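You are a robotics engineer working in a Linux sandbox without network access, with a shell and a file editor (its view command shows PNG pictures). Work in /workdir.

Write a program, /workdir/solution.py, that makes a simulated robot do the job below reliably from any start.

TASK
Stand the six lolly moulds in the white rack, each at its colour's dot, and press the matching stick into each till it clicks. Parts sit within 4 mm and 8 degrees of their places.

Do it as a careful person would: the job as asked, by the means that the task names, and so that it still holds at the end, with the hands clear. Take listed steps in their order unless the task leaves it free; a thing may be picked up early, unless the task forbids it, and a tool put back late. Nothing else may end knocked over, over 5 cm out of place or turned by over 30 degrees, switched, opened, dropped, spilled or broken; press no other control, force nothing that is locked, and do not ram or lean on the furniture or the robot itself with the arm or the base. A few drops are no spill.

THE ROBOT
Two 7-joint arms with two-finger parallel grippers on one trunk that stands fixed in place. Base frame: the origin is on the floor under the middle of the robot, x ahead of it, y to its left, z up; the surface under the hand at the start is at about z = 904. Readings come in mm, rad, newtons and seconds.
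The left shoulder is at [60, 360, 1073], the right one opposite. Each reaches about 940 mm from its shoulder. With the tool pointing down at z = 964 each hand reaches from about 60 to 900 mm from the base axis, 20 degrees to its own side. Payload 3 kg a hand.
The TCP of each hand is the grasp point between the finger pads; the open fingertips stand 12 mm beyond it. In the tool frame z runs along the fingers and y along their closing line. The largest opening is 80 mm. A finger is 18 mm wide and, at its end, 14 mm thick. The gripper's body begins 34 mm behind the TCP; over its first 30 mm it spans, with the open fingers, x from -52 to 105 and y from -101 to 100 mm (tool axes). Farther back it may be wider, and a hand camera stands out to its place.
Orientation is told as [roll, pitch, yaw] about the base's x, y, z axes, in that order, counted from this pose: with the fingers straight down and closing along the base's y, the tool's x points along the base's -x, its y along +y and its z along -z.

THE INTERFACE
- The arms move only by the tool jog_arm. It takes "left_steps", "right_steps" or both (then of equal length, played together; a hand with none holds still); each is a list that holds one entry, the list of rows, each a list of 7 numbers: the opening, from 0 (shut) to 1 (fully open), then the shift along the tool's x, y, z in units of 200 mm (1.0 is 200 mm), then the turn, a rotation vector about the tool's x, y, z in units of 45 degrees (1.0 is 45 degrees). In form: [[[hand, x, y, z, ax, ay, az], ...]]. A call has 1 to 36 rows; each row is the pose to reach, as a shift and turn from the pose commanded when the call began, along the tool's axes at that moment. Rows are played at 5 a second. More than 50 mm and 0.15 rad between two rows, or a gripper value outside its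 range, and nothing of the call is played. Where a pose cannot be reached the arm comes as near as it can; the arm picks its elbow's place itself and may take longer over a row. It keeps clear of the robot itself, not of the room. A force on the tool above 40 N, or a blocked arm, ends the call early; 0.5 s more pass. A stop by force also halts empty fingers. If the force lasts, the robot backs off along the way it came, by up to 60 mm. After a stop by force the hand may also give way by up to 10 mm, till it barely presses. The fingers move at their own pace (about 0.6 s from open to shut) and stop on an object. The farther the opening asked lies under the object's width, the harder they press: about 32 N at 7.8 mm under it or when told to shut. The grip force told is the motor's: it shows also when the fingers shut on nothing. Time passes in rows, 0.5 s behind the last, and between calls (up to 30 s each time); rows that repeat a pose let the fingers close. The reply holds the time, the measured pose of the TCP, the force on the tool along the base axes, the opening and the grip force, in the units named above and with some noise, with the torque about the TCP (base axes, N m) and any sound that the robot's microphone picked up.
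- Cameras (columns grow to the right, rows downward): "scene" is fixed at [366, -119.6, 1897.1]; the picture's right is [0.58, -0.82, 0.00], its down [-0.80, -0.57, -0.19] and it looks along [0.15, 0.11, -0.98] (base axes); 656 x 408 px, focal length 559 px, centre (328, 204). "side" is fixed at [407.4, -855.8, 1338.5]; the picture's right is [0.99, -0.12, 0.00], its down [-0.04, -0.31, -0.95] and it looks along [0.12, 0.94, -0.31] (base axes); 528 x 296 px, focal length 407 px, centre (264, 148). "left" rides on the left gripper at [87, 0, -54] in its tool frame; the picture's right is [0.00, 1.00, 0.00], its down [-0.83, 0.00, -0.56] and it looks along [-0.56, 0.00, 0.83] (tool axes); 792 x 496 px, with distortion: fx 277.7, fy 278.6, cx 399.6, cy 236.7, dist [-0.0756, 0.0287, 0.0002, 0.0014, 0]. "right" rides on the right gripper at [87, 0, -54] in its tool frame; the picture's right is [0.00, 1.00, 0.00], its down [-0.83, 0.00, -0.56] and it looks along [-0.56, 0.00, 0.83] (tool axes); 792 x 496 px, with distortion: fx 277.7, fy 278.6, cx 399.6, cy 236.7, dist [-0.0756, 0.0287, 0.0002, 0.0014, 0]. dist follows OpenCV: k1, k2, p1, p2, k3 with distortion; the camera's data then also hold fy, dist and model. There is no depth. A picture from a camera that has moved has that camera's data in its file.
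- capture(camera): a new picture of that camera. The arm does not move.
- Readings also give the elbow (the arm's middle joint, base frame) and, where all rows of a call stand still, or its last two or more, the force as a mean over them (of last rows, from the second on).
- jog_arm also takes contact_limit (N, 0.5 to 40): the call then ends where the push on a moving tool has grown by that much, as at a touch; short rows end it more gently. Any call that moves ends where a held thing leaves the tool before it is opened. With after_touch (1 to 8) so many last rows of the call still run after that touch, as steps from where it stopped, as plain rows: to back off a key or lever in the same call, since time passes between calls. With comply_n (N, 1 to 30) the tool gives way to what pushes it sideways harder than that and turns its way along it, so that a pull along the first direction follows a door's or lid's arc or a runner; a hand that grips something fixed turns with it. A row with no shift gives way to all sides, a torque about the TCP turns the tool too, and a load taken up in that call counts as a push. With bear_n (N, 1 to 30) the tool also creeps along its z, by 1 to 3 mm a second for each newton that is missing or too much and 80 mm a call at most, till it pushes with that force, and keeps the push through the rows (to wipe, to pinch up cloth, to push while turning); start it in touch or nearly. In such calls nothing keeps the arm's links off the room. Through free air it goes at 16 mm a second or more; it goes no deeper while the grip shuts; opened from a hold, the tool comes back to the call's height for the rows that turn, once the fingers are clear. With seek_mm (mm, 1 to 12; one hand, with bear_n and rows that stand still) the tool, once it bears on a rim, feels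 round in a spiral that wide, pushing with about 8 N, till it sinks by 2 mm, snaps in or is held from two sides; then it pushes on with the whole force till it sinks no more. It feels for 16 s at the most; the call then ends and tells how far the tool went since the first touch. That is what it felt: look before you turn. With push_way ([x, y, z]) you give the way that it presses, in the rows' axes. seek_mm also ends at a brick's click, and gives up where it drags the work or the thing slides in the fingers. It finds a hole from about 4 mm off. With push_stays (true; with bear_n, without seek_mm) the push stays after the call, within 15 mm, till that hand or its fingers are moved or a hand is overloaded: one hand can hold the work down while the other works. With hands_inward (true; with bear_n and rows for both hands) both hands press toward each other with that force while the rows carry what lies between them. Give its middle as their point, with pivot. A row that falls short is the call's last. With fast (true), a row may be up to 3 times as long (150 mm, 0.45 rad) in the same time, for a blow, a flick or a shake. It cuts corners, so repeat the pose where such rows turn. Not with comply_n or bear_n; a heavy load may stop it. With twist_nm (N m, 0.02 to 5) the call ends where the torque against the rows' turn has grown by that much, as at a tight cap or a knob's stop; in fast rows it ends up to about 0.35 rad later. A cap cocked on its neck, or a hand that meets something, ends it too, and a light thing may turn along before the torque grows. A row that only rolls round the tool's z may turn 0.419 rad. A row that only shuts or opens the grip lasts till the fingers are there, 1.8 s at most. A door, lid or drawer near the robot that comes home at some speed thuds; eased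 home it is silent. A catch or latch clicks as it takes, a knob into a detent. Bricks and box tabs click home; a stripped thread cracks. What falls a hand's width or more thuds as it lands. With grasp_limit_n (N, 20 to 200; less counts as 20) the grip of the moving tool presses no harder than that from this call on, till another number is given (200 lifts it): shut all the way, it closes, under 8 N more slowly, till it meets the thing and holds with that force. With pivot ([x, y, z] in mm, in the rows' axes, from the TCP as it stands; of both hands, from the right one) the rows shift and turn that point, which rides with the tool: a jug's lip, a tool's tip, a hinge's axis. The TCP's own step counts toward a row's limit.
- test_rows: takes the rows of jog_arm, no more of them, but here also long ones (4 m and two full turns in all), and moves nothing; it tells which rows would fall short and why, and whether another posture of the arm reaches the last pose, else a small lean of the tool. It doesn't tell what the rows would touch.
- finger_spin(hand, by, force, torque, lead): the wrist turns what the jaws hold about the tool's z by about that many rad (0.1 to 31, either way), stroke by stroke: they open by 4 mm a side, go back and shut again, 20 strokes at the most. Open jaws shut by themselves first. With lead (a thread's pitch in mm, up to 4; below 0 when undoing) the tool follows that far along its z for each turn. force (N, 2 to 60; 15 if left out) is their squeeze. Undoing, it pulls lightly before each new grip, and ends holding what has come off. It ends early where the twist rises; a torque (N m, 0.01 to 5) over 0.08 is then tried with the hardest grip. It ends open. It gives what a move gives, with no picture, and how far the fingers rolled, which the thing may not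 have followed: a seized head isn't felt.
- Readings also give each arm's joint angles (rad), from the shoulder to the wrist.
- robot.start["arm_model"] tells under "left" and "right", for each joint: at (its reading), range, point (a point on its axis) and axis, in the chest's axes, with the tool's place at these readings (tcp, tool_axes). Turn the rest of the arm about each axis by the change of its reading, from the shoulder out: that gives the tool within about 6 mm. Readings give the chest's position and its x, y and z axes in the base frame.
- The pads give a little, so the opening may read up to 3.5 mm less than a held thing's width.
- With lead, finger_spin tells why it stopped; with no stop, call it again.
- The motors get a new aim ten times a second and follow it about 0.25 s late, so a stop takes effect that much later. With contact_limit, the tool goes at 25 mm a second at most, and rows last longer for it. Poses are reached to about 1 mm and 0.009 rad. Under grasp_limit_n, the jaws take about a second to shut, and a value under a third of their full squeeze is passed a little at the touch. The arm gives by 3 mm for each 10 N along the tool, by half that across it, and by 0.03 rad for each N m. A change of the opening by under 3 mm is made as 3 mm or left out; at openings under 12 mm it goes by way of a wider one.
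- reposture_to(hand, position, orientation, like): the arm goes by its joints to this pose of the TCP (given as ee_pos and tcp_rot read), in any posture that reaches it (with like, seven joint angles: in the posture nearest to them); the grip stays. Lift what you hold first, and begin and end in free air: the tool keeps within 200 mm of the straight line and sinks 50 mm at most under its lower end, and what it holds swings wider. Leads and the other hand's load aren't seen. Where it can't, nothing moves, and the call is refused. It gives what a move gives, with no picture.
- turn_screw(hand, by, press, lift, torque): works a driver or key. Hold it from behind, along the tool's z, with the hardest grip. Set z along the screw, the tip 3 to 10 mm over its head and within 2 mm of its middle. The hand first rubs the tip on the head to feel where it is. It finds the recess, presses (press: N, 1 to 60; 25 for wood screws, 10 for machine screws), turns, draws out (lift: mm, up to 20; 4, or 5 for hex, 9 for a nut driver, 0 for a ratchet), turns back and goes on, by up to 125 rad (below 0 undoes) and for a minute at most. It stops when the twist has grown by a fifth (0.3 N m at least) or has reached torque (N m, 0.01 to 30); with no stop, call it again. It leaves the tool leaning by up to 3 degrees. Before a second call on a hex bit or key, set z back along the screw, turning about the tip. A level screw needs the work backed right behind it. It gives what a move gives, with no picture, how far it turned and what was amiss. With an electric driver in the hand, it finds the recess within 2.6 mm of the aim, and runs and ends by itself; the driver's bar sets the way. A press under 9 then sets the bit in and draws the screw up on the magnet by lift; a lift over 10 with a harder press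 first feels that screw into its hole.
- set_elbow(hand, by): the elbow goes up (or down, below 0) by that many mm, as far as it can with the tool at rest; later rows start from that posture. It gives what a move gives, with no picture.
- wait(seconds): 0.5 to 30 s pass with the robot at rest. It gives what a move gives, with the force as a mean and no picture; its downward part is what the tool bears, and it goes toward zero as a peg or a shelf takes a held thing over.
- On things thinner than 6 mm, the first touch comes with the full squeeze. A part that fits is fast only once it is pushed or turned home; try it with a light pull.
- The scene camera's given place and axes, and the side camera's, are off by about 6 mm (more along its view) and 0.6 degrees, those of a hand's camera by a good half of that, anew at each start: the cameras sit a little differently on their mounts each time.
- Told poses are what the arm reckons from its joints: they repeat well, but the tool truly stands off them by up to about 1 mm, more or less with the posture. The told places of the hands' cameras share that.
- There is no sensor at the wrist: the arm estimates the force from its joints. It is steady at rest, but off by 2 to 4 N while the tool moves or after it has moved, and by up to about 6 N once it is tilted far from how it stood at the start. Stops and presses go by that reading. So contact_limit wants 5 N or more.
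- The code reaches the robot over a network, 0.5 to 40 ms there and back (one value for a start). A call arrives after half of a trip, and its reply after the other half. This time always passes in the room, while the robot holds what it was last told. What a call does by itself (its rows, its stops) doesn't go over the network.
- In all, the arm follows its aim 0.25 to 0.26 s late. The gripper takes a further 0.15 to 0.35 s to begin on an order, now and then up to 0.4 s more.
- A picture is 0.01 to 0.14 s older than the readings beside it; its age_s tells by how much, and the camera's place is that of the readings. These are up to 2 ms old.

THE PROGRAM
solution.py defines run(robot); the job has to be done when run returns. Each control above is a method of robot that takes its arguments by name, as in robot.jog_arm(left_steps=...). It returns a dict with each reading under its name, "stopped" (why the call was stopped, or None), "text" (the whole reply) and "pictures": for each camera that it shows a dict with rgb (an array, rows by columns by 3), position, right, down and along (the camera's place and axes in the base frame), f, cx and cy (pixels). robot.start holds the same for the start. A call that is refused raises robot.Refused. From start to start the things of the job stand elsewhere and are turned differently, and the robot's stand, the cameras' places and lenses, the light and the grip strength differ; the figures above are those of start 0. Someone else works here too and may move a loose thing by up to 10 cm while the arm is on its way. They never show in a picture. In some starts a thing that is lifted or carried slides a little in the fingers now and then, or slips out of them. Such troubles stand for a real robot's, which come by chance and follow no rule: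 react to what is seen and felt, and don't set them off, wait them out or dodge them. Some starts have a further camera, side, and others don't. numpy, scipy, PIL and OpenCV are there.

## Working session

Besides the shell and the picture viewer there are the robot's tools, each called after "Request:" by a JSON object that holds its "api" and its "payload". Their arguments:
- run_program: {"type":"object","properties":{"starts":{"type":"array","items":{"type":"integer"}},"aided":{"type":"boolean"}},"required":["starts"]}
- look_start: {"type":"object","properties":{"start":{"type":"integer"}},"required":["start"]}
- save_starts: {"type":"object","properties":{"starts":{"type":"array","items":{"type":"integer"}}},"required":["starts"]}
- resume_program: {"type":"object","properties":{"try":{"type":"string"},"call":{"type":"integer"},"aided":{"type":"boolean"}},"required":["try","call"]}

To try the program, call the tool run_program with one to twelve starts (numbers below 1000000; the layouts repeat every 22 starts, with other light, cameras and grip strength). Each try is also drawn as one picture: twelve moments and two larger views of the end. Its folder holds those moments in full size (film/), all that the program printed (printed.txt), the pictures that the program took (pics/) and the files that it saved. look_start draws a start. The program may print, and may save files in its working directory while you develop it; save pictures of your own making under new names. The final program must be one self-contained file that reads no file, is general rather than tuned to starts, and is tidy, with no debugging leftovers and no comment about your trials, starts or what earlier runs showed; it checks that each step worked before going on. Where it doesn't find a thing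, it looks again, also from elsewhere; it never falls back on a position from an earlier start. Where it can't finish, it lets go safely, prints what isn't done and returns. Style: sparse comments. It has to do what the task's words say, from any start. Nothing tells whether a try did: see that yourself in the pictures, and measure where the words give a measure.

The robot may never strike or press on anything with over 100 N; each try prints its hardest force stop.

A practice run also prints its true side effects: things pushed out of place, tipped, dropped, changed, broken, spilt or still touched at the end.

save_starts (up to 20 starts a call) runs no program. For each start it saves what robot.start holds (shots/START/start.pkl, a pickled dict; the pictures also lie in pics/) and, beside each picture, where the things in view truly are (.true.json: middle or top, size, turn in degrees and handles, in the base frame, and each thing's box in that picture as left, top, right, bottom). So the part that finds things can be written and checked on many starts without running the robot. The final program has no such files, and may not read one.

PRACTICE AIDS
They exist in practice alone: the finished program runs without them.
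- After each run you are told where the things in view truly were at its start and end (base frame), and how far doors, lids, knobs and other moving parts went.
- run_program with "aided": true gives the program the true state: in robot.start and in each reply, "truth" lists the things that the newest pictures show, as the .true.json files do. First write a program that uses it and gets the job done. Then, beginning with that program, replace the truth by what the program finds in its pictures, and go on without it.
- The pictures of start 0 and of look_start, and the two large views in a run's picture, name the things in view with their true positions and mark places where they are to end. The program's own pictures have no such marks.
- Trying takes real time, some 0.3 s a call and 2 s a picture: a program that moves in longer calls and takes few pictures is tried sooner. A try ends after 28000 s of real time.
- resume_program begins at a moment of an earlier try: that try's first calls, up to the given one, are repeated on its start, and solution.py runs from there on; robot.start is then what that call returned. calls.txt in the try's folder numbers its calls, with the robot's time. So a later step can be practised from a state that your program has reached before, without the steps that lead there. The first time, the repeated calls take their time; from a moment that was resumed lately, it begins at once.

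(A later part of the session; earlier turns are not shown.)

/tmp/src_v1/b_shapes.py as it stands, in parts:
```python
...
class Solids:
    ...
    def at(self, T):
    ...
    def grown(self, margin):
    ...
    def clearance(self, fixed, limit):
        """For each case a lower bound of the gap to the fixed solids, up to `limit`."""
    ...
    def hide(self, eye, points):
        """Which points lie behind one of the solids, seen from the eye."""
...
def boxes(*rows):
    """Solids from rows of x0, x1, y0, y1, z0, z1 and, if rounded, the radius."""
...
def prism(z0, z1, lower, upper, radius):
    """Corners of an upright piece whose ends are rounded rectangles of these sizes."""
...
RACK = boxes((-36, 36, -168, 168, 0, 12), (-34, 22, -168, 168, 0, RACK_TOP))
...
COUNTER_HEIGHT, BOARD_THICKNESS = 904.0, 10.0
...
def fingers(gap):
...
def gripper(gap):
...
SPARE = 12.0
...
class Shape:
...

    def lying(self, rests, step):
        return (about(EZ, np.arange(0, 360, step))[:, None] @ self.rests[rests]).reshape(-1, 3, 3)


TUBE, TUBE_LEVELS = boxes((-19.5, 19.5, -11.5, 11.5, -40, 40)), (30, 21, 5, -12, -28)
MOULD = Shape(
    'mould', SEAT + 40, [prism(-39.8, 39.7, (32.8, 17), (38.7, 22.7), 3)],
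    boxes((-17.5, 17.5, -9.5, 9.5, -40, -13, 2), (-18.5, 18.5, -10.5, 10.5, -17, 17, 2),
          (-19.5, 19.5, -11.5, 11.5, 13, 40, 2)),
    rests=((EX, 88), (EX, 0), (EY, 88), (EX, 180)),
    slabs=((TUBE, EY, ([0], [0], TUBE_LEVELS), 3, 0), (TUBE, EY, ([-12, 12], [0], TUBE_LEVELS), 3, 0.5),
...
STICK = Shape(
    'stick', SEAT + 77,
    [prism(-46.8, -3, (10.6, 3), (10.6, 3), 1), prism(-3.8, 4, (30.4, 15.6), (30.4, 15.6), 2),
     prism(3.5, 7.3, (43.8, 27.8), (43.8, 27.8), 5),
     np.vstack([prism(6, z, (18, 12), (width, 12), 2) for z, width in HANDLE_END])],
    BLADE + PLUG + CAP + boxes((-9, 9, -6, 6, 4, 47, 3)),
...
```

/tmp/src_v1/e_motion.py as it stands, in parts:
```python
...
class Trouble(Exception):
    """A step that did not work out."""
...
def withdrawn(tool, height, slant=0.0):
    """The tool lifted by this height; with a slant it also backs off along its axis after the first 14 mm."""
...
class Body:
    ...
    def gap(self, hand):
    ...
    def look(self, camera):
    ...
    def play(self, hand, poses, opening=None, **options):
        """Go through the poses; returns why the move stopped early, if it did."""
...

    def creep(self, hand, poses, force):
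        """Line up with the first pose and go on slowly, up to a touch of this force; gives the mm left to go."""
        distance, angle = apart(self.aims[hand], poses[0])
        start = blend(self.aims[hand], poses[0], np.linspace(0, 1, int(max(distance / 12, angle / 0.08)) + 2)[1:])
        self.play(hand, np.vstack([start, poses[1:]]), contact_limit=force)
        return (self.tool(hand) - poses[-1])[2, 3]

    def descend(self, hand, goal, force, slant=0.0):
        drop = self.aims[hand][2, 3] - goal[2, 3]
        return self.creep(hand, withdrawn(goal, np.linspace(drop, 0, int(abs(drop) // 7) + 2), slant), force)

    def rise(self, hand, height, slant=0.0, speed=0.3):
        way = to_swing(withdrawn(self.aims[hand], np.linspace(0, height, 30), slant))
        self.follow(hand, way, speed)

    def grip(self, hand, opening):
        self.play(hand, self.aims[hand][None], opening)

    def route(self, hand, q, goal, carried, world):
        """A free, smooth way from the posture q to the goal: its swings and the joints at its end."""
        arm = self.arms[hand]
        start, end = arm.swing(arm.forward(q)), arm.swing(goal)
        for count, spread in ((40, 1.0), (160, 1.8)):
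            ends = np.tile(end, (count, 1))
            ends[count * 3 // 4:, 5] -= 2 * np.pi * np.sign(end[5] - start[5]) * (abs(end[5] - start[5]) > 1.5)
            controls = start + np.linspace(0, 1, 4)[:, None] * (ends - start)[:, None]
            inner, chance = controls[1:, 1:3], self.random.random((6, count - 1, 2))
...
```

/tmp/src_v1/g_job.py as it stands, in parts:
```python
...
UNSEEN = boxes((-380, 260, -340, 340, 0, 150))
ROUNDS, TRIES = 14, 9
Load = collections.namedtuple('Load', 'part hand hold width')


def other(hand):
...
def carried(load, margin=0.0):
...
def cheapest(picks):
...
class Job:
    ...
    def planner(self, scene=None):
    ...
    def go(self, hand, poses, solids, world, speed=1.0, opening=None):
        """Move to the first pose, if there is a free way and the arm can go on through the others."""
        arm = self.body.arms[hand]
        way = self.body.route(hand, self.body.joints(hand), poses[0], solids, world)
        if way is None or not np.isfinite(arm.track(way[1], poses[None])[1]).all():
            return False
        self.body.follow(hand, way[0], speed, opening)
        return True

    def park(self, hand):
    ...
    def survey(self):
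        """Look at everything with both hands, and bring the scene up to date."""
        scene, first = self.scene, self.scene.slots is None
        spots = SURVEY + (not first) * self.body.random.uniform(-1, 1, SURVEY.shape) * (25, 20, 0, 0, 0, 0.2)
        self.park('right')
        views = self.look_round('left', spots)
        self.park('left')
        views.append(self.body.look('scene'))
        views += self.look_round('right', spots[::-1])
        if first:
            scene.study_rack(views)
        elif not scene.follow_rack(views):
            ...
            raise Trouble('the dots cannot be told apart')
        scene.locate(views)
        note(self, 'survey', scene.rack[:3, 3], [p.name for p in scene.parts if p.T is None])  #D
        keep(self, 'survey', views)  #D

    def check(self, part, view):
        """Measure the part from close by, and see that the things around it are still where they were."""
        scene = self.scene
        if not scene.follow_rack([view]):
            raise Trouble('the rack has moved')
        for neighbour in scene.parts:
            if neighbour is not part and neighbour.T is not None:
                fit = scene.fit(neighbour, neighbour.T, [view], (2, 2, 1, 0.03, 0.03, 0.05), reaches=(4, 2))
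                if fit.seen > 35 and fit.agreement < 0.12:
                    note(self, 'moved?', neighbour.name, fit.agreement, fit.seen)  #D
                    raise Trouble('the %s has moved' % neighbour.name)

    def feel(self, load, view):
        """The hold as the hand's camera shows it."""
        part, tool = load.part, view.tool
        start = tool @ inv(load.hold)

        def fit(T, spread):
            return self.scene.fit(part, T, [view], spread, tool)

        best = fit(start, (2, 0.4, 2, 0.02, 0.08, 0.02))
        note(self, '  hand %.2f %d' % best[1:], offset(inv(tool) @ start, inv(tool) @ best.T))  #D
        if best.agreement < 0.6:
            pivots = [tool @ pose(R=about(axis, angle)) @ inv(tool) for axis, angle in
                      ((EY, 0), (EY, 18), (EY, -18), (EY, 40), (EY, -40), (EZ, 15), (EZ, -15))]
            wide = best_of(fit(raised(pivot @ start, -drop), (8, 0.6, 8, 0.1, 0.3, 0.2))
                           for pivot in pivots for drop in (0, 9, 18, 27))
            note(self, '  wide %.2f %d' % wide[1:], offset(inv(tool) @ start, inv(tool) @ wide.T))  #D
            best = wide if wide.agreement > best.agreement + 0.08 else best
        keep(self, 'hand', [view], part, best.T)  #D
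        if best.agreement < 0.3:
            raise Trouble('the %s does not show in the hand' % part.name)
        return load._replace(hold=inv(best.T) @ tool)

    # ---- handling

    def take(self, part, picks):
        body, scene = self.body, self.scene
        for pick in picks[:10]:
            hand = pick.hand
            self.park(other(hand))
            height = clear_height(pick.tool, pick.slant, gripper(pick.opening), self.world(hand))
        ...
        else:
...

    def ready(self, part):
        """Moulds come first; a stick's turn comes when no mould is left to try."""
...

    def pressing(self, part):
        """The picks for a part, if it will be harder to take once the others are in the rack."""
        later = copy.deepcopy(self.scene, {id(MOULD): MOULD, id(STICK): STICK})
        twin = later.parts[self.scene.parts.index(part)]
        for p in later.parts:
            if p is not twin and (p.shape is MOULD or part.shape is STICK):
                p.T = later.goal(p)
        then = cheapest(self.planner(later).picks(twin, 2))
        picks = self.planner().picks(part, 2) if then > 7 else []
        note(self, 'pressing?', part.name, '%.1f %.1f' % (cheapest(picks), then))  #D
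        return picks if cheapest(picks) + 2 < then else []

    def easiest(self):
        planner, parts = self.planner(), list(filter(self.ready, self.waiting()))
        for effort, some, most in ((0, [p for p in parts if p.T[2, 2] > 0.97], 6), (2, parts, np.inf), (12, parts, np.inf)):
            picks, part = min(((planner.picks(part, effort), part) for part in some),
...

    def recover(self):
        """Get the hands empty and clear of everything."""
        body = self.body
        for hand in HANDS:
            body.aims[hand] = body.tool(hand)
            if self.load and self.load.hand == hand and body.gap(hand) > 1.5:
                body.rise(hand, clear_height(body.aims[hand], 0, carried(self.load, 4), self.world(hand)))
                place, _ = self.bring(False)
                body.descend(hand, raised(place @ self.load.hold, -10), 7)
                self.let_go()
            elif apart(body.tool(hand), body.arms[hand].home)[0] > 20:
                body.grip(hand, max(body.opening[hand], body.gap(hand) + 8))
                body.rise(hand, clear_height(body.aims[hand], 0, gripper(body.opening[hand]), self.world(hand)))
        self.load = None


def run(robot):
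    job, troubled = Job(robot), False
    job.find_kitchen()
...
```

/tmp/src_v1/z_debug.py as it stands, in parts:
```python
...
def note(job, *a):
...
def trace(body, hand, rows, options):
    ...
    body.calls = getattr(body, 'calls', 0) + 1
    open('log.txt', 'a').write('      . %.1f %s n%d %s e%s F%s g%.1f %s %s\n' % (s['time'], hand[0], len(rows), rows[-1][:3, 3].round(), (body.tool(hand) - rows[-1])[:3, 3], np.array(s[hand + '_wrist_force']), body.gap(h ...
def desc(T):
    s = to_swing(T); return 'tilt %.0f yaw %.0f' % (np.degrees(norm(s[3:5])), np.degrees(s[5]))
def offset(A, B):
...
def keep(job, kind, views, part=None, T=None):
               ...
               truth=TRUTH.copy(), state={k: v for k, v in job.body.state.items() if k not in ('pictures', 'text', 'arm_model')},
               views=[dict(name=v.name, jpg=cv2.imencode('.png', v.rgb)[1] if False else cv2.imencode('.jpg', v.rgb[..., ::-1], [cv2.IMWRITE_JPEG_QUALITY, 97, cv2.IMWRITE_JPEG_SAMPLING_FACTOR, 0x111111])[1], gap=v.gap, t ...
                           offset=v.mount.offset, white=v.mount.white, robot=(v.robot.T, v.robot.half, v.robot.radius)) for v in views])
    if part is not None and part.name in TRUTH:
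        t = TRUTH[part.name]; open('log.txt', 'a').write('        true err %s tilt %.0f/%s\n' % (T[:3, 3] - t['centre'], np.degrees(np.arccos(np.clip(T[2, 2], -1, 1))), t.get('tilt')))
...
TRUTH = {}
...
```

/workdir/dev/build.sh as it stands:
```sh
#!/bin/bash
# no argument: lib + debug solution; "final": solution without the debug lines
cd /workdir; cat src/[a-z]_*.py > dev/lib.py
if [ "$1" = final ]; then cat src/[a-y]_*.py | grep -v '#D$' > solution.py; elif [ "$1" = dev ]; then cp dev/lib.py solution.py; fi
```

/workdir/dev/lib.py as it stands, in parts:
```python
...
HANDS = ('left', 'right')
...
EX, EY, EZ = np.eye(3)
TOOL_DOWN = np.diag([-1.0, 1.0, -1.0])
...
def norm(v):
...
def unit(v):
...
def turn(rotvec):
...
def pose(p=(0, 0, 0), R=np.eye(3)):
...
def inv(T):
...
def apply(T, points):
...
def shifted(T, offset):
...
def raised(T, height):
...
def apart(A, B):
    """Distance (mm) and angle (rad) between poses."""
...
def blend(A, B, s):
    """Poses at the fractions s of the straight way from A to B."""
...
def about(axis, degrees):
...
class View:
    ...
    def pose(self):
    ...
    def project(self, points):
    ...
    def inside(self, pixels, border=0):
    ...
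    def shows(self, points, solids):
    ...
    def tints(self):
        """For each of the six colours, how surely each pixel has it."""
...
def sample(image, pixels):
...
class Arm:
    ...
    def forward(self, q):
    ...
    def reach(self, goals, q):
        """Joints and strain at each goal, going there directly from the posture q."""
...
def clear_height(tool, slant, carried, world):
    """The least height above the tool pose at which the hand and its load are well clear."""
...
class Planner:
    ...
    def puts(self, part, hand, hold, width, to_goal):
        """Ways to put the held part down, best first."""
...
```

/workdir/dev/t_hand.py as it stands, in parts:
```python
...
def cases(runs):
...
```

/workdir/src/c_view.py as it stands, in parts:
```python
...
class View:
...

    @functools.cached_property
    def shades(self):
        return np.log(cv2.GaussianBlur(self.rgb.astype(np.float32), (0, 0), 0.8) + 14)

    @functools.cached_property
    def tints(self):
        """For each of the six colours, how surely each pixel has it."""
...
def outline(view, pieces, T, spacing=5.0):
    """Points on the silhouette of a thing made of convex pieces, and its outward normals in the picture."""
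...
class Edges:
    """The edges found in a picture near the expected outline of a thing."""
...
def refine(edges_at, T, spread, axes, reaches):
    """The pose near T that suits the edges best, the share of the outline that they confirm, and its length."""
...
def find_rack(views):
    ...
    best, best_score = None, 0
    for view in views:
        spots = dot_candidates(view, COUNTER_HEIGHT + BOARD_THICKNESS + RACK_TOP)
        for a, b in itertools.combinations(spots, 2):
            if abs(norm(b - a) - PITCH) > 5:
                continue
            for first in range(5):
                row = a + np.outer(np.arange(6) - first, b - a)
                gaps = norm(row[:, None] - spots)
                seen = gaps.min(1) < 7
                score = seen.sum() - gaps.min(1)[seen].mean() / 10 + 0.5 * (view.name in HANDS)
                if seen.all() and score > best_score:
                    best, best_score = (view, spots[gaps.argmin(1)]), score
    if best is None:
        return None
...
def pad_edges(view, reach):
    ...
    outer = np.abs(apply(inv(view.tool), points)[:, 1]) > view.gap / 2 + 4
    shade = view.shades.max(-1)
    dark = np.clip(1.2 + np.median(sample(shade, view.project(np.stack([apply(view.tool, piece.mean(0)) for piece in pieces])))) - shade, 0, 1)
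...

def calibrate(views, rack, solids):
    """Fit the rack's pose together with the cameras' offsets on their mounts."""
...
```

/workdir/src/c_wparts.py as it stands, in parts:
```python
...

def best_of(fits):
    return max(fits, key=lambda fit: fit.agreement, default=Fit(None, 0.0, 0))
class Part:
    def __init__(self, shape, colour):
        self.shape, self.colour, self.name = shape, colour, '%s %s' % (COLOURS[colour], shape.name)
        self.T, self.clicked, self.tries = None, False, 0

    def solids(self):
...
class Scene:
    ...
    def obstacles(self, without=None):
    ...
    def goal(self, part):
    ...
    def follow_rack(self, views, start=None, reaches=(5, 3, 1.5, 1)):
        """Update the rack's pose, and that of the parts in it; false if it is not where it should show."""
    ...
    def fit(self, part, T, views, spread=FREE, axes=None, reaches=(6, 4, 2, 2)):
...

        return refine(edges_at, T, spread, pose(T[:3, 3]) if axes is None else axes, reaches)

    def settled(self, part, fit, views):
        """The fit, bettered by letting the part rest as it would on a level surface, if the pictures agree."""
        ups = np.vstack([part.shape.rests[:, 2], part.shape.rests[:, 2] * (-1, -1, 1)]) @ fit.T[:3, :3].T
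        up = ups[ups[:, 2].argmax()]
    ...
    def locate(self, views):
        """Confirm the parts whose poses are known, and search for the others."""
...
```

```bash
cd /workdir && python3 - <<'EOF'
p='src/b_shapes.py'; s=open(p).read()
s=s.replace("[prism(-39.8, 39.7, (32.8, 17), (38.7, 22.7), 3)],","\n    [np.vstack([prism(-39.8, -38.6, (30.4, 14.6), (32.9, 17.1), 3), prism(-38.6, 39.7, (32.9, 17.1), (38.7, 22.7), 3)])],").replace("SEAT + 40, \n","SEAT + 40,\n")
open(p,'w').write(s)

p='src/c_wparts.py'; s=open(p).read()
s=s.replace("self.T, self.clicked, self.tries = None, False, 0","self.T, self.clicked, self.doubted, self.tries = None, False, False, 0")
s=s.replace('''    def settled(self''','''    def missing(self, part, view):
        """Whether the picture shows the part's place without its colour."""
        points = apply(part.T, part.shape.core)
        points = points[view.shows(points, self.obstacles(part).grown(5)) & view.inside(view.project(points), 30)]
        return len(points) > 40 and sample(view.tints[part.colour], view.project(points)).mean() < 0.04

    def measure(self, part, view):
        """The part's pose from one close picture; it still rests as it did, but may have shifted or turned."""
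        spread = (3, 3, 0.5, 0.012, 0.012, 0.08)
        best = self.fit(part, part.T, [view], spread, reaches=(4, 3, 2, 1.5))
        starts = (shifted(pose(part.T[:3, 3], about(EZ, angle) @ part.T[:3, :3]), (x, y, 0))
                  for x, y, angle in itertools.product((-9, 0, 9), (-9, 0, 9), (-18, 0, 18)))
        moved = best_of(self.fit(part, T, [view], spread) for T in starts if best.agreement < 0.62)
        return moved if moved.agreement > best.agreement + 0.14 else best

    def in_hand(self, part, T, view, play):
        """The pose of the held part. Gloss can hide its far end, so a slide or a turn needs clear evidence."""
        def fit(start, shift, angle):
            return self.fit(part, start, [view], (shift, 0.4, shift, 0.01 + play / 2, angle, 0.01 + play), view.tool,
                            (2 * shift + 1, shift + 1, 2, 1.5))

        down = unit(view.tool[:3, :3] @ (-view.tool[2, :3] * (1, 0, 1)) + 1e-6)
        best = fit(T, 1 + 10 * play, 0.01 + play)
        for angles, drops, margin in (([0], (5, 11, 17, 23, 30), 0.08), ((-45, -30, -16, -7, 7, 16, 30, 45), (0, 9, 19), 0.17 - play)):
            if best.agreement < 0.7:
                turned = view.tool @ pose(R=about(EY, angles)) @ inv(view.tool) @ T
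                found = best_of(fit(shifted(start, drop * down), 3, 0.01 if len(angles) == 1 else 0.08)
                                for start in turned for drop in drops)
                best = found if found.agreement > best.agreement + margin else best
        return best

    def settled(self''')
open(p,'w').write(s)

p='src/e_motion.py'; s=open(p).read()
old=s[s.index('    def creep('):s.index('    def rise(')]
new='''    def creep(self, hand, poses, force):
        """Go slowly from pose to pose, up to a touch of this force; gives the height left to go."""
        rows = []
        for A, B in zip([self.aims[hand], *poses], poses):
            distance, angle = apart(A, B)
            rows.extend(blend(A, B, np.linspace(0, 1, int(max(distance / 8, angle / 0.08)) + 2)[1:]))
        self.play(hand, np.array(rows), contact_limit=force)
        return (self.tool(hand) - poses[-1])[2, 3]

    def descend(self, hand, goal, force, slant=0.0, hop=0.0):
        """Hop up a little if asked, line up over the goal and sink to it."""
        start = raised(self.aims[hand], hop)
        drop = start[2, 3] - goal[2, 3]
        way = withdrawn(goal, np.array([drop, 14, 0] if slant else [drop, 0]), slant)
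        return self.creep(hand, [start, *way] if hop else way, force)

'''
s=s.replace(old,new)
s=s.replace('''    def route(self''','''    def straighten(self, hand, carried, world):
        """The elbow creeps round with every move; bring it back if the way there is free."""
        arm, q, T = self.arms[hand], self.joints(hand), self.aims[hand]
        (ideal,), (strain,) = arm.reach(T[None], arm.rest)
        if np.isfinite(strain) and np.abs(ideal - q).max() > 0.4:
            joints = np.linspace(q, ideal, 15)
            tools = arm.forward(joints)
            room = np.minimum(carried.at(tools).clearance(world, 30), arm.solids(joints).clearance(world, 30))
            sway = apart(tools[0], tools)[0].max()
            trace_posture(self, hand, ideal, room.min(), sway)  #D
            if room.min() > min(6 + sway / 2, 25) and sway < 70:
                angles = Rotation.from_matrix(T[:3, :3] @ TOOL_DOWN).as_euler('xyz')
                with contextlib.suppress(self.robot.Refused):
                    self.state = self.robot.reposture_to(hand=hand, position=T[:3, 3].tolist(),
                                                         orientation=angles.tolist(), like=ideal.tolist())
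                    trace(self, hand, T[None], self.joints(hand) - ideal)  #D
                    if self.state['stopped']:
                        raise Trouble(self.state['stopped'])

    def route(self''')
open(p,'w').write(s)

p='src/g_job.py'; s=open(p).read()
s=s.replace('''        arm = self.body.arms[hand]
        way = self.body.route(''','''        arm = self.body.arms[hand]
        self.body.straighten(hand, solids, world)
        way = self.body.route(''')
s=s.replace("ROUNDS, TRIES = 14, 9\n","""ROUNDS, TRIES = 14, 9
# Where a part's foot may be instead (mm across and along the fingers' closing line), likeliest first.
FEELS = ((0, 0), (-3.5, 0), (3.5, 0), (0, 2.5), (0, -2.5), (-7, 0), (7, 0))
""")
old=s[s.index('    def check('):s.index('    def ready(')]
new='''    def check(self, part, view):
        """See that the rack and the other parts are still where they were."""
        scene = self.scene
        keep(self, 'check', [view], part, part.T)  #D
        if not scene.follow_rack([view]):
            raise Trouble('the rack has moved')
        for neighbour in scene.parts:
            if neighbour is not part and neighbour.T is not None and not neighbour.doubted and scene.missing(neighbour, view):
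                neighbour.doubted = True
                raise Trouble('the %s has moved' % neighbour.name)

    def look_at_load(self, play=0.0):
        """Correct the hold by a picture; `play` (rad) is how far the part may have turned as the fingers shut."""
        part, hand, hold, _ = self.load
        view = self.body.look(hand)
        fit = self.scene.in_hand(part, view.tool @ inv(hold), view, play)
        note(self, '  hand %.2f %d' % fit[1:], offset(inv(hold), inv(view.tool) @ fit.T))  #D
        keep(self, 'hand', [view], part, fit.T)  #D
        if fit.agreement < 0.3:
            raise Trouble('the %s does not show in the hand' % part.name)
        self.load, part.T = self.load._replace(hold=inv(fit.T) @ view.tool), fit.T
        try:
            self.check(part, view)
        finally:
            part.T = None

    # ---- handling

    def approach(self, part, picks):
        """Bring a hand over the part for the best pick that it can get to."""
        for pick in picks[:10]:
            hand, world = pick.hand, self.world(pick.hand)
            self.park(other(hand))
            world = self.world(hand)
            height = clear_height(pick.tool, pick.slant, gripper(pick.opening), world)
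            way = withdrawn(pick.tool, np.array([height, 14, 0]), pick.slant)
            if self.go(hand, way, gripper(pick.opening) + fingers(self.body.gap(hand)), world, opening=pick.opening):
                note(self, 'take', part.name, hand, 'cost %.1f' % pick.cost, desc(pick.tool), pick.hold[:3, 3], 'w', pick.width, 'op %.0f' % pick.opening)  #D
                return pick
        raise Trouble('there is no free way to the %s' % part.name)

    def take(self, part, picks):
        body, scene = self.body, self.scene
        for _ in range(3):
            pick, planned = self.approach(part, picks), part.T
            hand, view = pick.hand, body.look(pick.hand)
            fit = scene.measure(part, view)
            note(self, '  hover %.2f %d' % fit[1:], offset(part.T, fit.T))  #D
            keep(self, 'hover', [view], part, fit.T)  #D
            if fit.agreement < 0.35:
                raise Trouble('the %s is not where it was' % part.name)
            part.T = fit.T
            self.check(part, view)
            distance, angle = apart(planned, part.T)
            if distance < 5 and angle < 0.1:
                break
            picks = self.planner().picks(part, 4)
        tool = part.T @ inv(planned) @ pick.tool
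        if body.descend(hand, tool, 8, pick.slant) > 4:
            raise Trouble('the fingers met something on the way to the %s' % part.name)
        if body.state['stopped']:
            body.aims[hand] = raised(body.tool(hand), 1)
        body.grip(hand, 0)
        note(self, '  gap', body.gap(hand))  #D
        if body.gap(hand) < max(1.5, pick.width - 8):
            raise Trouble('the fingers missed the %s' % part.name)
        steady = apart(part.T @ pick.hold, tool)[1] < 0.02 and part.shape.level(part.T) > np.cos(0.06)
        self.load, part.T = Load(part, hand, pick.hold, pick.width), None
        body.rise(hand, clear_height(tool, pick.slant, carried(self.load, 4), self.world(hand)), pick.slant)
        self.look_at_load(0.0 if steady else 0.08)

    def bring(self, to_goal):
        """Carry the load to above a place for it; gives the part's pose at that place and whether it is its goal."""
        load, world = self.load, self.world(self.load.hand)
        for put in self.planner().puts(*load, to_goal)[:12]:
            height = clear_height(put.tool, 0, carried(load, 4), world)
            if self.go(load.hand, raised(put.tool, np.array([height, 14, 0])), carried(load, 4), world, 0.7):
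                note(self, '  put', 'goal' if put.final else 'stop', 'cost %.1f' % put.cost, desc(put.tool), (put.tool @ inv(load.hold))[:3, 3])  #D
                return put.tool @ inv(load.hold), put.final
        raise Trouble('there is no free way with the %s' % load.part.name)

    def press(self, hand, seat):
        """Push down to the seat and a little beyond, until it clicks; gives the height left to go."""
        self.body.clicked = False
        for heights, force in (((19, 14, 10, 7, 4, 2, 0, -2, -4), 28), ((-5, -6.5, -8, -9.5, -11), 20)):
            self.body.creep(hand, raised(seat, np.array(heights)), force)
            left = (self.body.tool(hand) - seat)[2, 3]
            note(self, '  press %.1f' % left, self.body.state[hand + '_wrist_force'], self.body.clicked)  #D
            if self.body.clicked or self.body.state['stopped']:
                break
        return left

    def insert(self, place):
        """Put the load into its slot or its mould, feeling for the opening if it lands on the rim."""
        body, (part, hand, hold, _) = self.body, self.load
        lever, hop = hold[2, 3] - part.shape.corners[:, 2].min(), 0
        for across, along in FEELS:
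            seat = place @ hold @ pose((0, along, 0), turn(-across / lever * EY))
            if part.shape is MOULD:
                left, hop = body.descend(hand, raised(seat, -3), 7, hop=hop) - 3, 5
                note(self, '  lowered %.1f' % left, across, along, body.state[hand + '_wrist_force'])  #D
                if left < 20:
                    return True
            elif body.descend(hand, raised(seat, 25), 8, hop=hop) > 3:
                hop = 5
            else:
                left, hop, part.clicked = self.press(hand, seat), 20, body.clicked
                if part.clicked or left < 3:
                    return True
        return False

    def let_go(self):
        body, (part, hand, hold, width) = self.body, self.load
        if body.state[hand + '_wrist_force'][2] > 6:
            body.play(hand, raised(body.tool(hand), 0.5)[None])
        body.grip(hand, max(width, body.gap(hand)) + SPARE)
        self.load = None
        body.rise(hand, clear_height(body.aims[hand], 0, gripper(body.opening[hand]), self.world(hand)), speed=0.5)

    def put(self, to_goal):
        body, scene, (part, hand) = self.body, self.scene, self.load[:2]
        for attempt in range(4):
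            place, final = self.bring(to_goal)
            rack, planned = scene.rack, self.load.hold
            self.look_at_load()
            distance, angle = apart(planned, self.load.hold)
            if (distance > 5 or angle > 0.12) and attempt < 3:
                continue
            above = body.aims[hand][2, 3]
            if final:
                place = scene.rack @ inv(rack) @ place
                to_goal = down = self.insert(place)
            else:
                down = body.descend(hand, raised(place @ self.load.hold, -4), 7) < 14
            if down:
                part.T = place
                return self.let_go()
            body.rise(hand, above - body.aims[hand][2, 3])
        raise Trouble('the %s would not go down' % part.name)

'''
s=s.replace(old,new)
s=s.replace('''            hand, world = pick.hand, self.world(pick.hand)
''','''            hand = pick.hand
''')
old=s[s.index('    def pressing('):s.index('    def easiest(')]
new='''    def pressing(self, part):
        """The picks for a part, if it will be harder to take once the others are in the rack."""
        if RACK.at(self.scene.rack).distance(part.T[None, :3, 3])[0] > 130:
            return []
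        later = copy.deepcopy(self.scene, {id(thing): thing for thing in (MOULD, STICK, part)})
        for p in later.parts:
            if p is not part and (p.shape is MOULD or part.shape is STICK):
                p.T = later.goal(p)
        now, then = self.planner(), self.planner(later)
        now.tables = then.tables
        cost, picks = cheapest(then.picks(part, 2)), now.picks(part, 2)
        note(self, 'pressing?', part.name, '%.1f %.1f' % (cheapest(picks), cost))  #D
        return picks if cheapest(picks) + 2 < cost else []

'''
s=s.replace(old,new)
old=s[s.index('    def recover('):s.index('def run(')]
new='''    def recover(self):
        """Get the hands empty and clear of everything."""
        body = self.body
        for hand in HANDS:
            body.aims[hand] = body.tool(hand)
            if self.load and self.load.hand == hand and body.gap(hand) > 1.5:
                with contextlib.suppress(Trouble):
                    body.rise(hand, clear_height(body.aims[hand], 0, carried(self.load, 4), self.world(hand)))
                    self.bring(False)
                body.descend(hand, raised(body.aims[hand], COUNTER_HEIGHT - body.aims[hand][2, 3]), 7)
                self.let_go()
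            elif gripper(body.gap(hand)).at(body.aims[hand]).clearance(self.world(hand), 20) < 15:
                body.grip(hand, max(body.opening[hand], body.gap(hand) + 6))
                body.rise(hand, clear_height(body.aims[hand], 0, gripper(body.opening[hand]), self.world(hand)))
        self.load = None


'''
s=s.replace(old,new)
s=s.replace('''        scene.locate(views)
''','''        scene.locate(views)
        for part in scene.parts:
            part.tries += 2 * (part.T is None)
''')
open(p,'w').write(s)

p='src/b_shapes.py'; s=open(p).read()
s=s.replace('''    def lying(self''','''    def ups(self, T):
        """The directions that would be straight up if the part at T were at rest on something level."""
        return np.vstack([self.rests[:, 2], self.rests[:, 2] * (-1, -1, 1)]) @ T[:3, :3].T

    def lying(self''')
open(p,'w').write(s)
p='src/c_wparts.py'; s=open(p).read()
s=s.replace("ups = np.vstack([part.shape.rests[:, 2], part.shape.rests[:, 2] * (-1, -1, 1)]) @ fit.T[:3, :3].T","ups = part.shape.ups(fit.T)")
open(p,'w').write(s)
p='src/g_job.py'; s=open(p).read()
s=s.replace("part.shape.level(part.T) > np.cos(0.06)","part.shape.ups(part.T)[:, 2].max() > np.cos(0.06)")
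open(p,'w').write(s)
p='src/z_debug.py'; s=open(p).read()
s=s.replace("def desc(","""def trace_posture(body, hand, ideal, room, sway):
    open('log.txt', 'a').write('      . drift %.2f room %.0f sway %.0f\\n' % (np.abs(ideal - body.joints(hand)).max(), room, sway))
def desc(""")
s=s.replace("(s['stopped'] or '')[:90], s.get('heard') or ''))","(s['stopped'] or '')[:90], s.get('heard') or ('' if isinstance(options, dict) else np.abs(options).max().round(2))))")
s=s.replace("if part is not None and part.name in TRUTH:","if part is not None and part.name in TRUTH and kind != 'check':")
s=s.replace("views=[dict(","views=[] if kind == 'check' else [dict(")
open(p,'w').write(s)
EOF
bash dev/build.sh; cat > dev/t_hand3.py <<'EOF'
"""in_hand from perturbed priors, rack fits, missing(), measure() on kept frames"""
import sys; sys.path.insert(0,'/workdir/dev')
from t_hand import *
C=list(cases(sys.argv[1:]))
C=[c for i,c in enumerate(C) if c[0]!='011_start10' or i%3==0]
for label,dz,ang in (('same',0,0),('slid4',4,0),('slid12',12,0),('slid22',22,0),('turn10',0,10),('turn-10',0,-10),('both',8,20)):
    E=[]; t=time.time()
    for run,r,sc,p,v,T in C:
        prior=v.tool@pose(R=about(EY,-ang))@inv(v.tool)@raised(T,dz)
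        f=sc.in_hand(p,prior,v,0)
        E.append(np.r_[apply(inv(v.tool)@f.T,(0,0,-40.))-apply(inv(v.tool)@T,(0,0,-40.)),f.agreement*100])
    E=np.array(E); d=norm(E[:,:3]); print(label,len(E),'>2:',(d>2).sum(),'>5:',(d>5).sum(),np.sort(d)[-5:],E[:,3].min().round(),'%.2f s'%((time.time()-t)/len(E)))
E=[]
for run,r,sc,p,v,T in C:
    p.T=T; tr=r['truth'].get('rack'); true=pose((*tr['centre'][:2],sc.rack[2,3]),about(EZ,tr['yaw']+90)); sc.rack=shifted(true,(1.5,-1.5,0))
    ok=sc.follow_rack([v]); g=sc.goal(p)[:3,3]; near=norm(g[:2]-T[:2,3])<10; sc.rack=true
    if near: E.append((g-sc.goal(p)[:3,3])[:2])
    if not ok: print('rack fails',run,r['time'])
    for q in sc.parts:
        if q is not p and q.T is not None and sc.missing(q,v): print('missing',run,r['time'],q.name)
print(np.array(E).T)
EOF
OMP_NUM_THREADS=1 python3 dev/t_hand3.py 011_start13 011_start2 011_start10
```

```text
same 59 >2: 4 >5: 4 [1.4 6.7 8.9 9.1 9.5] 50.0 0.10 s
slid4 59 >2: 9 >5: 4 [2.5 5.9 9.2 9.3 9.7] 51.0 0.10 s
slid12 59 >2: 6 >5: 5 [5.4 6.1 9.  9.1 9.5] 52.0 0.09 s
slid22 59 >2: 7 >5: 5 [ 5.2  6.1  8.1  8.3 21.6] 49.0 0.09 s
turn10 59 >2: 23 >5: 21 [11.1 11.2 11.3 12.1 12.3] 43.0 0.16 s
turn-10 59 >2: 16 >5: 11 [ 8.7  9.5  9.5  9.5 11.9] 40.0 0.18 s
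both 59 >2: 18 >5: 13 [ 8.1  8.2  8.7  9.  20.2] 39.0 0.17 s
[[ 0.3 -0.4 -0.   0.3  0.5  1.   0.4  0.7  0.6  0.2  0.3 -0.3 -0.7 -0.7 -0.5 -0.3  1.1  1.3  1.3  1.5  1.   1.3  1.2  1.2  1.2  1.7  1.5  0.9  1.1  1.2  1.2  0.5]
 [-0.3 -0.2 -0.1  0.1 -0.3 -0.2  0.   0.2 -0.4  1.2  1.1  0.4 -1.2 -0.3 -0.4  0.   0.2  0.3  0.1  0.3  0.2  0.4  0.2  0.2  0.1  0.5  0.5  0.3 -0.1  0.   0.3 -0.2]]
```

```bash
cd /workdir && python3 - <<'EOF'
p='src/b_shapes.py'; s=open(p).read()
s=s.replace("TUBE, TUBE_LEVELS =","MOUTH = prism(39.6, 39.7, (35.5, 19.5), (35.5, 19.5), 1.5)\nTUBE, TUBE_LEVELS =")
open(p,'w').write(s)
p='src/c_wparts.py'; s=open(p).read()
old=s[s.index('            for view in views:\n                points, normals = outline(view, part.shape.pieces'):s.index('        return refine(edges_at')]
new='''            for view in views:
                eye, mouth = view.pose[:3, 3], apply(now, MOUTH.mean(0))
                lines = [(part.shape.pieces, view.tints[part.colour], 16)]
                if part.shape is MOULD and norm(eye - mouth) < 170 and unit(eye - mouth) @ now[:3, 2] > 0.15:
                    lines.append(([MOUTH], view.darkness, 0))
                for pieces, belongs, run in lines:
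                    points, normals = outline(view, pieces, now, 4)
                    shown = view.shows(points, solids) & ~alike.hide(eye, 2 * points - eye)
                    if shown.sum() >= 6:
                        found.append(Edges(view, points[shown], normals[shown], belongs, reach, run))
            return found

'''
s=s.replace(old,new)
open(p,'w').write(s)
p='src/c_view.py'; s=open(p).read()
s=s.replace('''    @functools.cached_property
    def tints''','''    @functools.cached_property
    def darkness(self):
        return 1.5 * (6 - self.shades.max(-1))

    @functools.cached_property
    def tints''')
old=s[s.index('    shade = view.shades.max(-1)'):s.index('def calibrate')]
s=s.replace(old,'''    return Edges(view, points[outer], normals[outer], view.darkness, reach)


''')
open(p,'w').write(s)
EOF
bash dev/build.sh; cat > dev/t_mouth.py <<'EOF'
import sys; sys.path.insert(0,'/workdir/dev')
from t_hand import *
C=list(cases(sys.argv[1:]))
C=[c for i,c in enumerate(C) if c[0]!='011_start10' or i%6==0]
O=[]; ims=[]
for run,r,sc,p,v,T in C:
    eye=v.pose[:3,3]; m=apply(T,MOUTH.mean(0))
    if unit(eye-m)@T[:3,2]<.15: continue
    T=sc.fit(p,T,[v],(1,.4,1,.01,.01,.01),v.tool,reaches=(3,2,1.5)).T
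    pts,n=outline(v,[MOUTH],T,4); sh=v.shows(pts,boxes()); e=Edges(v,pts[sh],n[sh],v.darkness,2.5)
    loc=apply(inv(T),e.points); s=np.sign(apply(inv(T),eye)[0]); mm=e.offsets/np.maximum(np.abs(e.slopes@T[:3,:2]).max(1),1e-3)
    row=[]
    for sel in (loc[:,0]*s>17,loc[:,0]*s<-17,np.abs(loc[:,1])>9.6): row+=[np.average(mm[sel],weights=e.weights[sel]+1e-6) if sel.any() else np.nan,10*e.weights[sel].mean() if sel.any() else np.nan]
    O.append(row); print(run[4:],int(r['time']),p.name,np.array(row))
print(np.nanmedian(O,0))
EOF
OMP_NUM_THREADS=1 python3 dev/t_mouth.py 011_start13 011_start2 011_start10 | awk 'NR%2==0 || /^\[/'; OMP_NUM_THREADS=1 python3 dev/t_hand3.py 011_start13 011_start2 011_start10 | head -7
```

```text
start13 93 yellow mould [-0.2  9.1  0.   8.1 -1.4  7.8]
start13 200 purple mould [-0.2  9.1  2.2  9.7 -0.1  8.6]
start13 210 purple mould [-0.2  9.2  2.7 10.  -0.1  8.9]
start13 242 purple mould [-0.4  8.8 -0.2 10.  -0.6 10. ]
start13 250 purple mould [-0.2  9.1  1.4 10.  -0.1  9.1]
start13 272 blue mould [-0.1  9.   0.7  9.7 -0.5 10. ]
start13 304 red mould [-0.2  9.8  1.6 10.  -0.2  9.7]
start13 314 red mould [-0.3  9.8  1.5 10.  -0.2  9.8]
start13 346 red mould [-0.2 10.   1.5  9.3  0.3  8.1]
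start2 129 blue mould [-0.2  9.6  1.2  4.9 -0.6  6. ]
start2 151 yellow mould [-0.2  9.9  0.5  6.6 -0.5  8.1]
start2 158 yellow mould [-0.3  9.7  0.8  6.8 -0.9  8.8]
start10 65 blue mould [-0.3  9.   0.2  6.1 -1.5  8.1]
start10 151 blue mould [-0.2  9.1  0.3  7.4 -0.6  7.3]
start10 248 blue mould [-0.1  8.2  0.2 10.  -1.3  9.2]
start10 350 blue mould [-0.2  9.7  0.6 10.  -0.6  7.5]
start10 539 purple mould [-0.3  8.6  0.8  9.7 -0.5  8. ]
start10 682 purple mould [-0.2  8.9  0.2 10.  -0.5  8.8]
start10 768 purple mould [-0.3  9.6  0.5 10.  -0.5  6.9]
start10 990 red mould [-0.2  9.8 -0.1 10.  -1.   8.9]
[-0.2  9.6  0.7  9.7 -0.5  8.5]
same 59 >2: 1 >5: 1 [1.5 1.6 1.6 1.8 5.1] 40.0 0.29 s
slid4 59 >2: 18 >5: 0 [2.2 2.2 2.3 2.5 2.8] 39.0 0.26 s
slid12 59 >2: 5 >5: 1 [2.8 4.1 4.7 4.7 5.1] 40.0 0.25 s
slid22 59 >2: 7 >5: 3 [ 4.3  4.9  5.  21.6 23. ] 40.0 0.26 s
turn10 59 >2: 11 >5: 11 [10.9 11.  11.3 12.2 12.3] 25.0 0.26 s
turn-10 59 >2: 7 >5: 7 [ 6.7  6.9  8.4  8.5 11.3] 25.0 0.24 s
both 59 >2: 7 >5: 5 [ 5.2  5.4  6.2  6.4 22.4] 32.0 0.27 s
```

```bash
cd /workdir && python3 - <<'EOF'
p='src/b_shapes.py'; s=open(p).read()
s=s.replace("(35.5, 19.5), (35.5, 19.5), 1.5)","(35.1, 19.1), (35.1, 19.1), 1.5)")
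open(p,'w').write(s)
p='src/c_wparts.py'; s=open(p).read()
old=s[s.index('                eye, mouth = view.pose'):s.index('        return refine(edges_at')]
new='''                eye, lines = view.pose[:3, 3], [(*outline(view, part.shape.pieces, now, 4), view.tints[part.colour], 16)]
                if part.shape is MOULD:
                    lines.append((*near_rim(view, now), view.darkness, 0))
                for points, normals, belongs, run in lines:
                    shown = view.shows(points, solids) & ~alike.hide(eye, 2 * points - eye)
                    if shown.sum() >= 6:
                        found.append(Edges(view, points[shown], normals[shown], belongs, reach, run))
            return found

'''
s=s.replace(old,new)
s=s.replace('''def best_of(''','''def near_rim(view, T):
    """The edge behind which a close camera looks into the dark of a mould."""
    ends = apply(T, [(0, 0, 40), (0, 0, -40)])
    toward = view.pose[:3, 3] - ends[0]
    if norm(toward) > 170 or unit(toward) @ T[:3, 2] < 0.15:
        return np.zeros((0, 3)), np.zeros((0, 2))
    points, normals = outline(view, [MOUTH], T, 2)
    near = normals @ unit(np.diff(view.project(ends), axis=0)[0]) > 0.6
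    return points[near], normals[near]


def best_of(''')
open(p,'w').write(s)
EOF
bash dev/build.sh;  OMP_NUM_THREADS=1 python3 dev/t_hand3.py 011_start13 011_start2 011_start10 | head -7; OMP_NUM_THREADS=1 python3 dev/t_hand.py 011_start13 011_start2 011_start10 | tail
```

```text
same 59 >2: 0 >5: 0 [1.2 1.3 1.3 1.4 1.4] 53.0 0.13 s
slid4 59 >2: 17 >5: 4 [2.7 8.1 8.3 8.3 8.4] 53.0 0.14 s
slid12 59 >2: 3 >5: 2 [1.9 2.  2.1 8.2 8.4] 53.0 0.12 s
slid22 59 >2: 4 >5: 3 [ 2.   2.2  8.1  8.3 21.6] 49.0 0.12 s
turn10 59 >2: 8 >5: 5 [ 5.7  8.3  8.6  8.8 10.9] 39.0 0.25 s
turn-10 59 >2: 7 >5: 6 [8.1 8.9 9.  9.3 9.3] 55.0 0.25 s
both 59 >2: 8 >5: 6 [7.9 8.  8.1 8.1 8.6] 54.0 0.25 s
011_start13 113 purple mould [-1.3 -0.1  1.6  0.6 -3.8  0.3 -3.9 -0.4  2.2 59.4]
011_start13 137 purple mould [ 0.2 -0.3  0.5  0.7 -0.8 -0.1 -0.3 -0.8  0.6 56.1]
011_start13 304 red mould [-5.1 -0.6  0.8  0.2 -1.9  0.  -6.2 -0.7  0.1 56.7]
011_start13 309 red mould [-4.4 -0.   0.8 -0.5 -1.4 -0.2 -5.2  0.3  0.3 51.9]
011_start2 151 yellow mould [-0.4 -0.   0.6  0.1  0.6  0.2  0.  -0.1  0.7 59.9]
011_start10 527 purple mould [-0.1 -0.3 -0.3  0.3  1.  -0.1  0.6 -0.5 -0.3 55.2]
011_start10 990 red mould [-0.3 -0.2  0.   0.3  0.9 -0.   0.3 -0.4  0.2 56.3]
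117 
 [-0.8 -0.  -0.2  0.2  0.5  0.1 -0.4 -0.1 -0.2 72.3] 
 [0.8 0.2 0.5 0.3 0.7 0.2 1.1 0.3 0.6 5.9]
```

```bash
cd /workdir && sed -i 's/^MAXT = .*/MAXT = 2/' src/z_debug.py && bash dev/build.sh dev && cat > dev/lg.sh <<'EOF'
#!/bin/bash
grep -v '^      \.' /workdir/runs/$1/log.txt | awk '/true err/{sub(/true err/,"T"); printf " |%s", $0; next}{printf "\n%s", $0}' | sed 's/  */ /g; s/\[ /[/g' | cut -c1-${2:-150}
EOF
chmod +x dev/lg.sh
```

```text
(no output)
```

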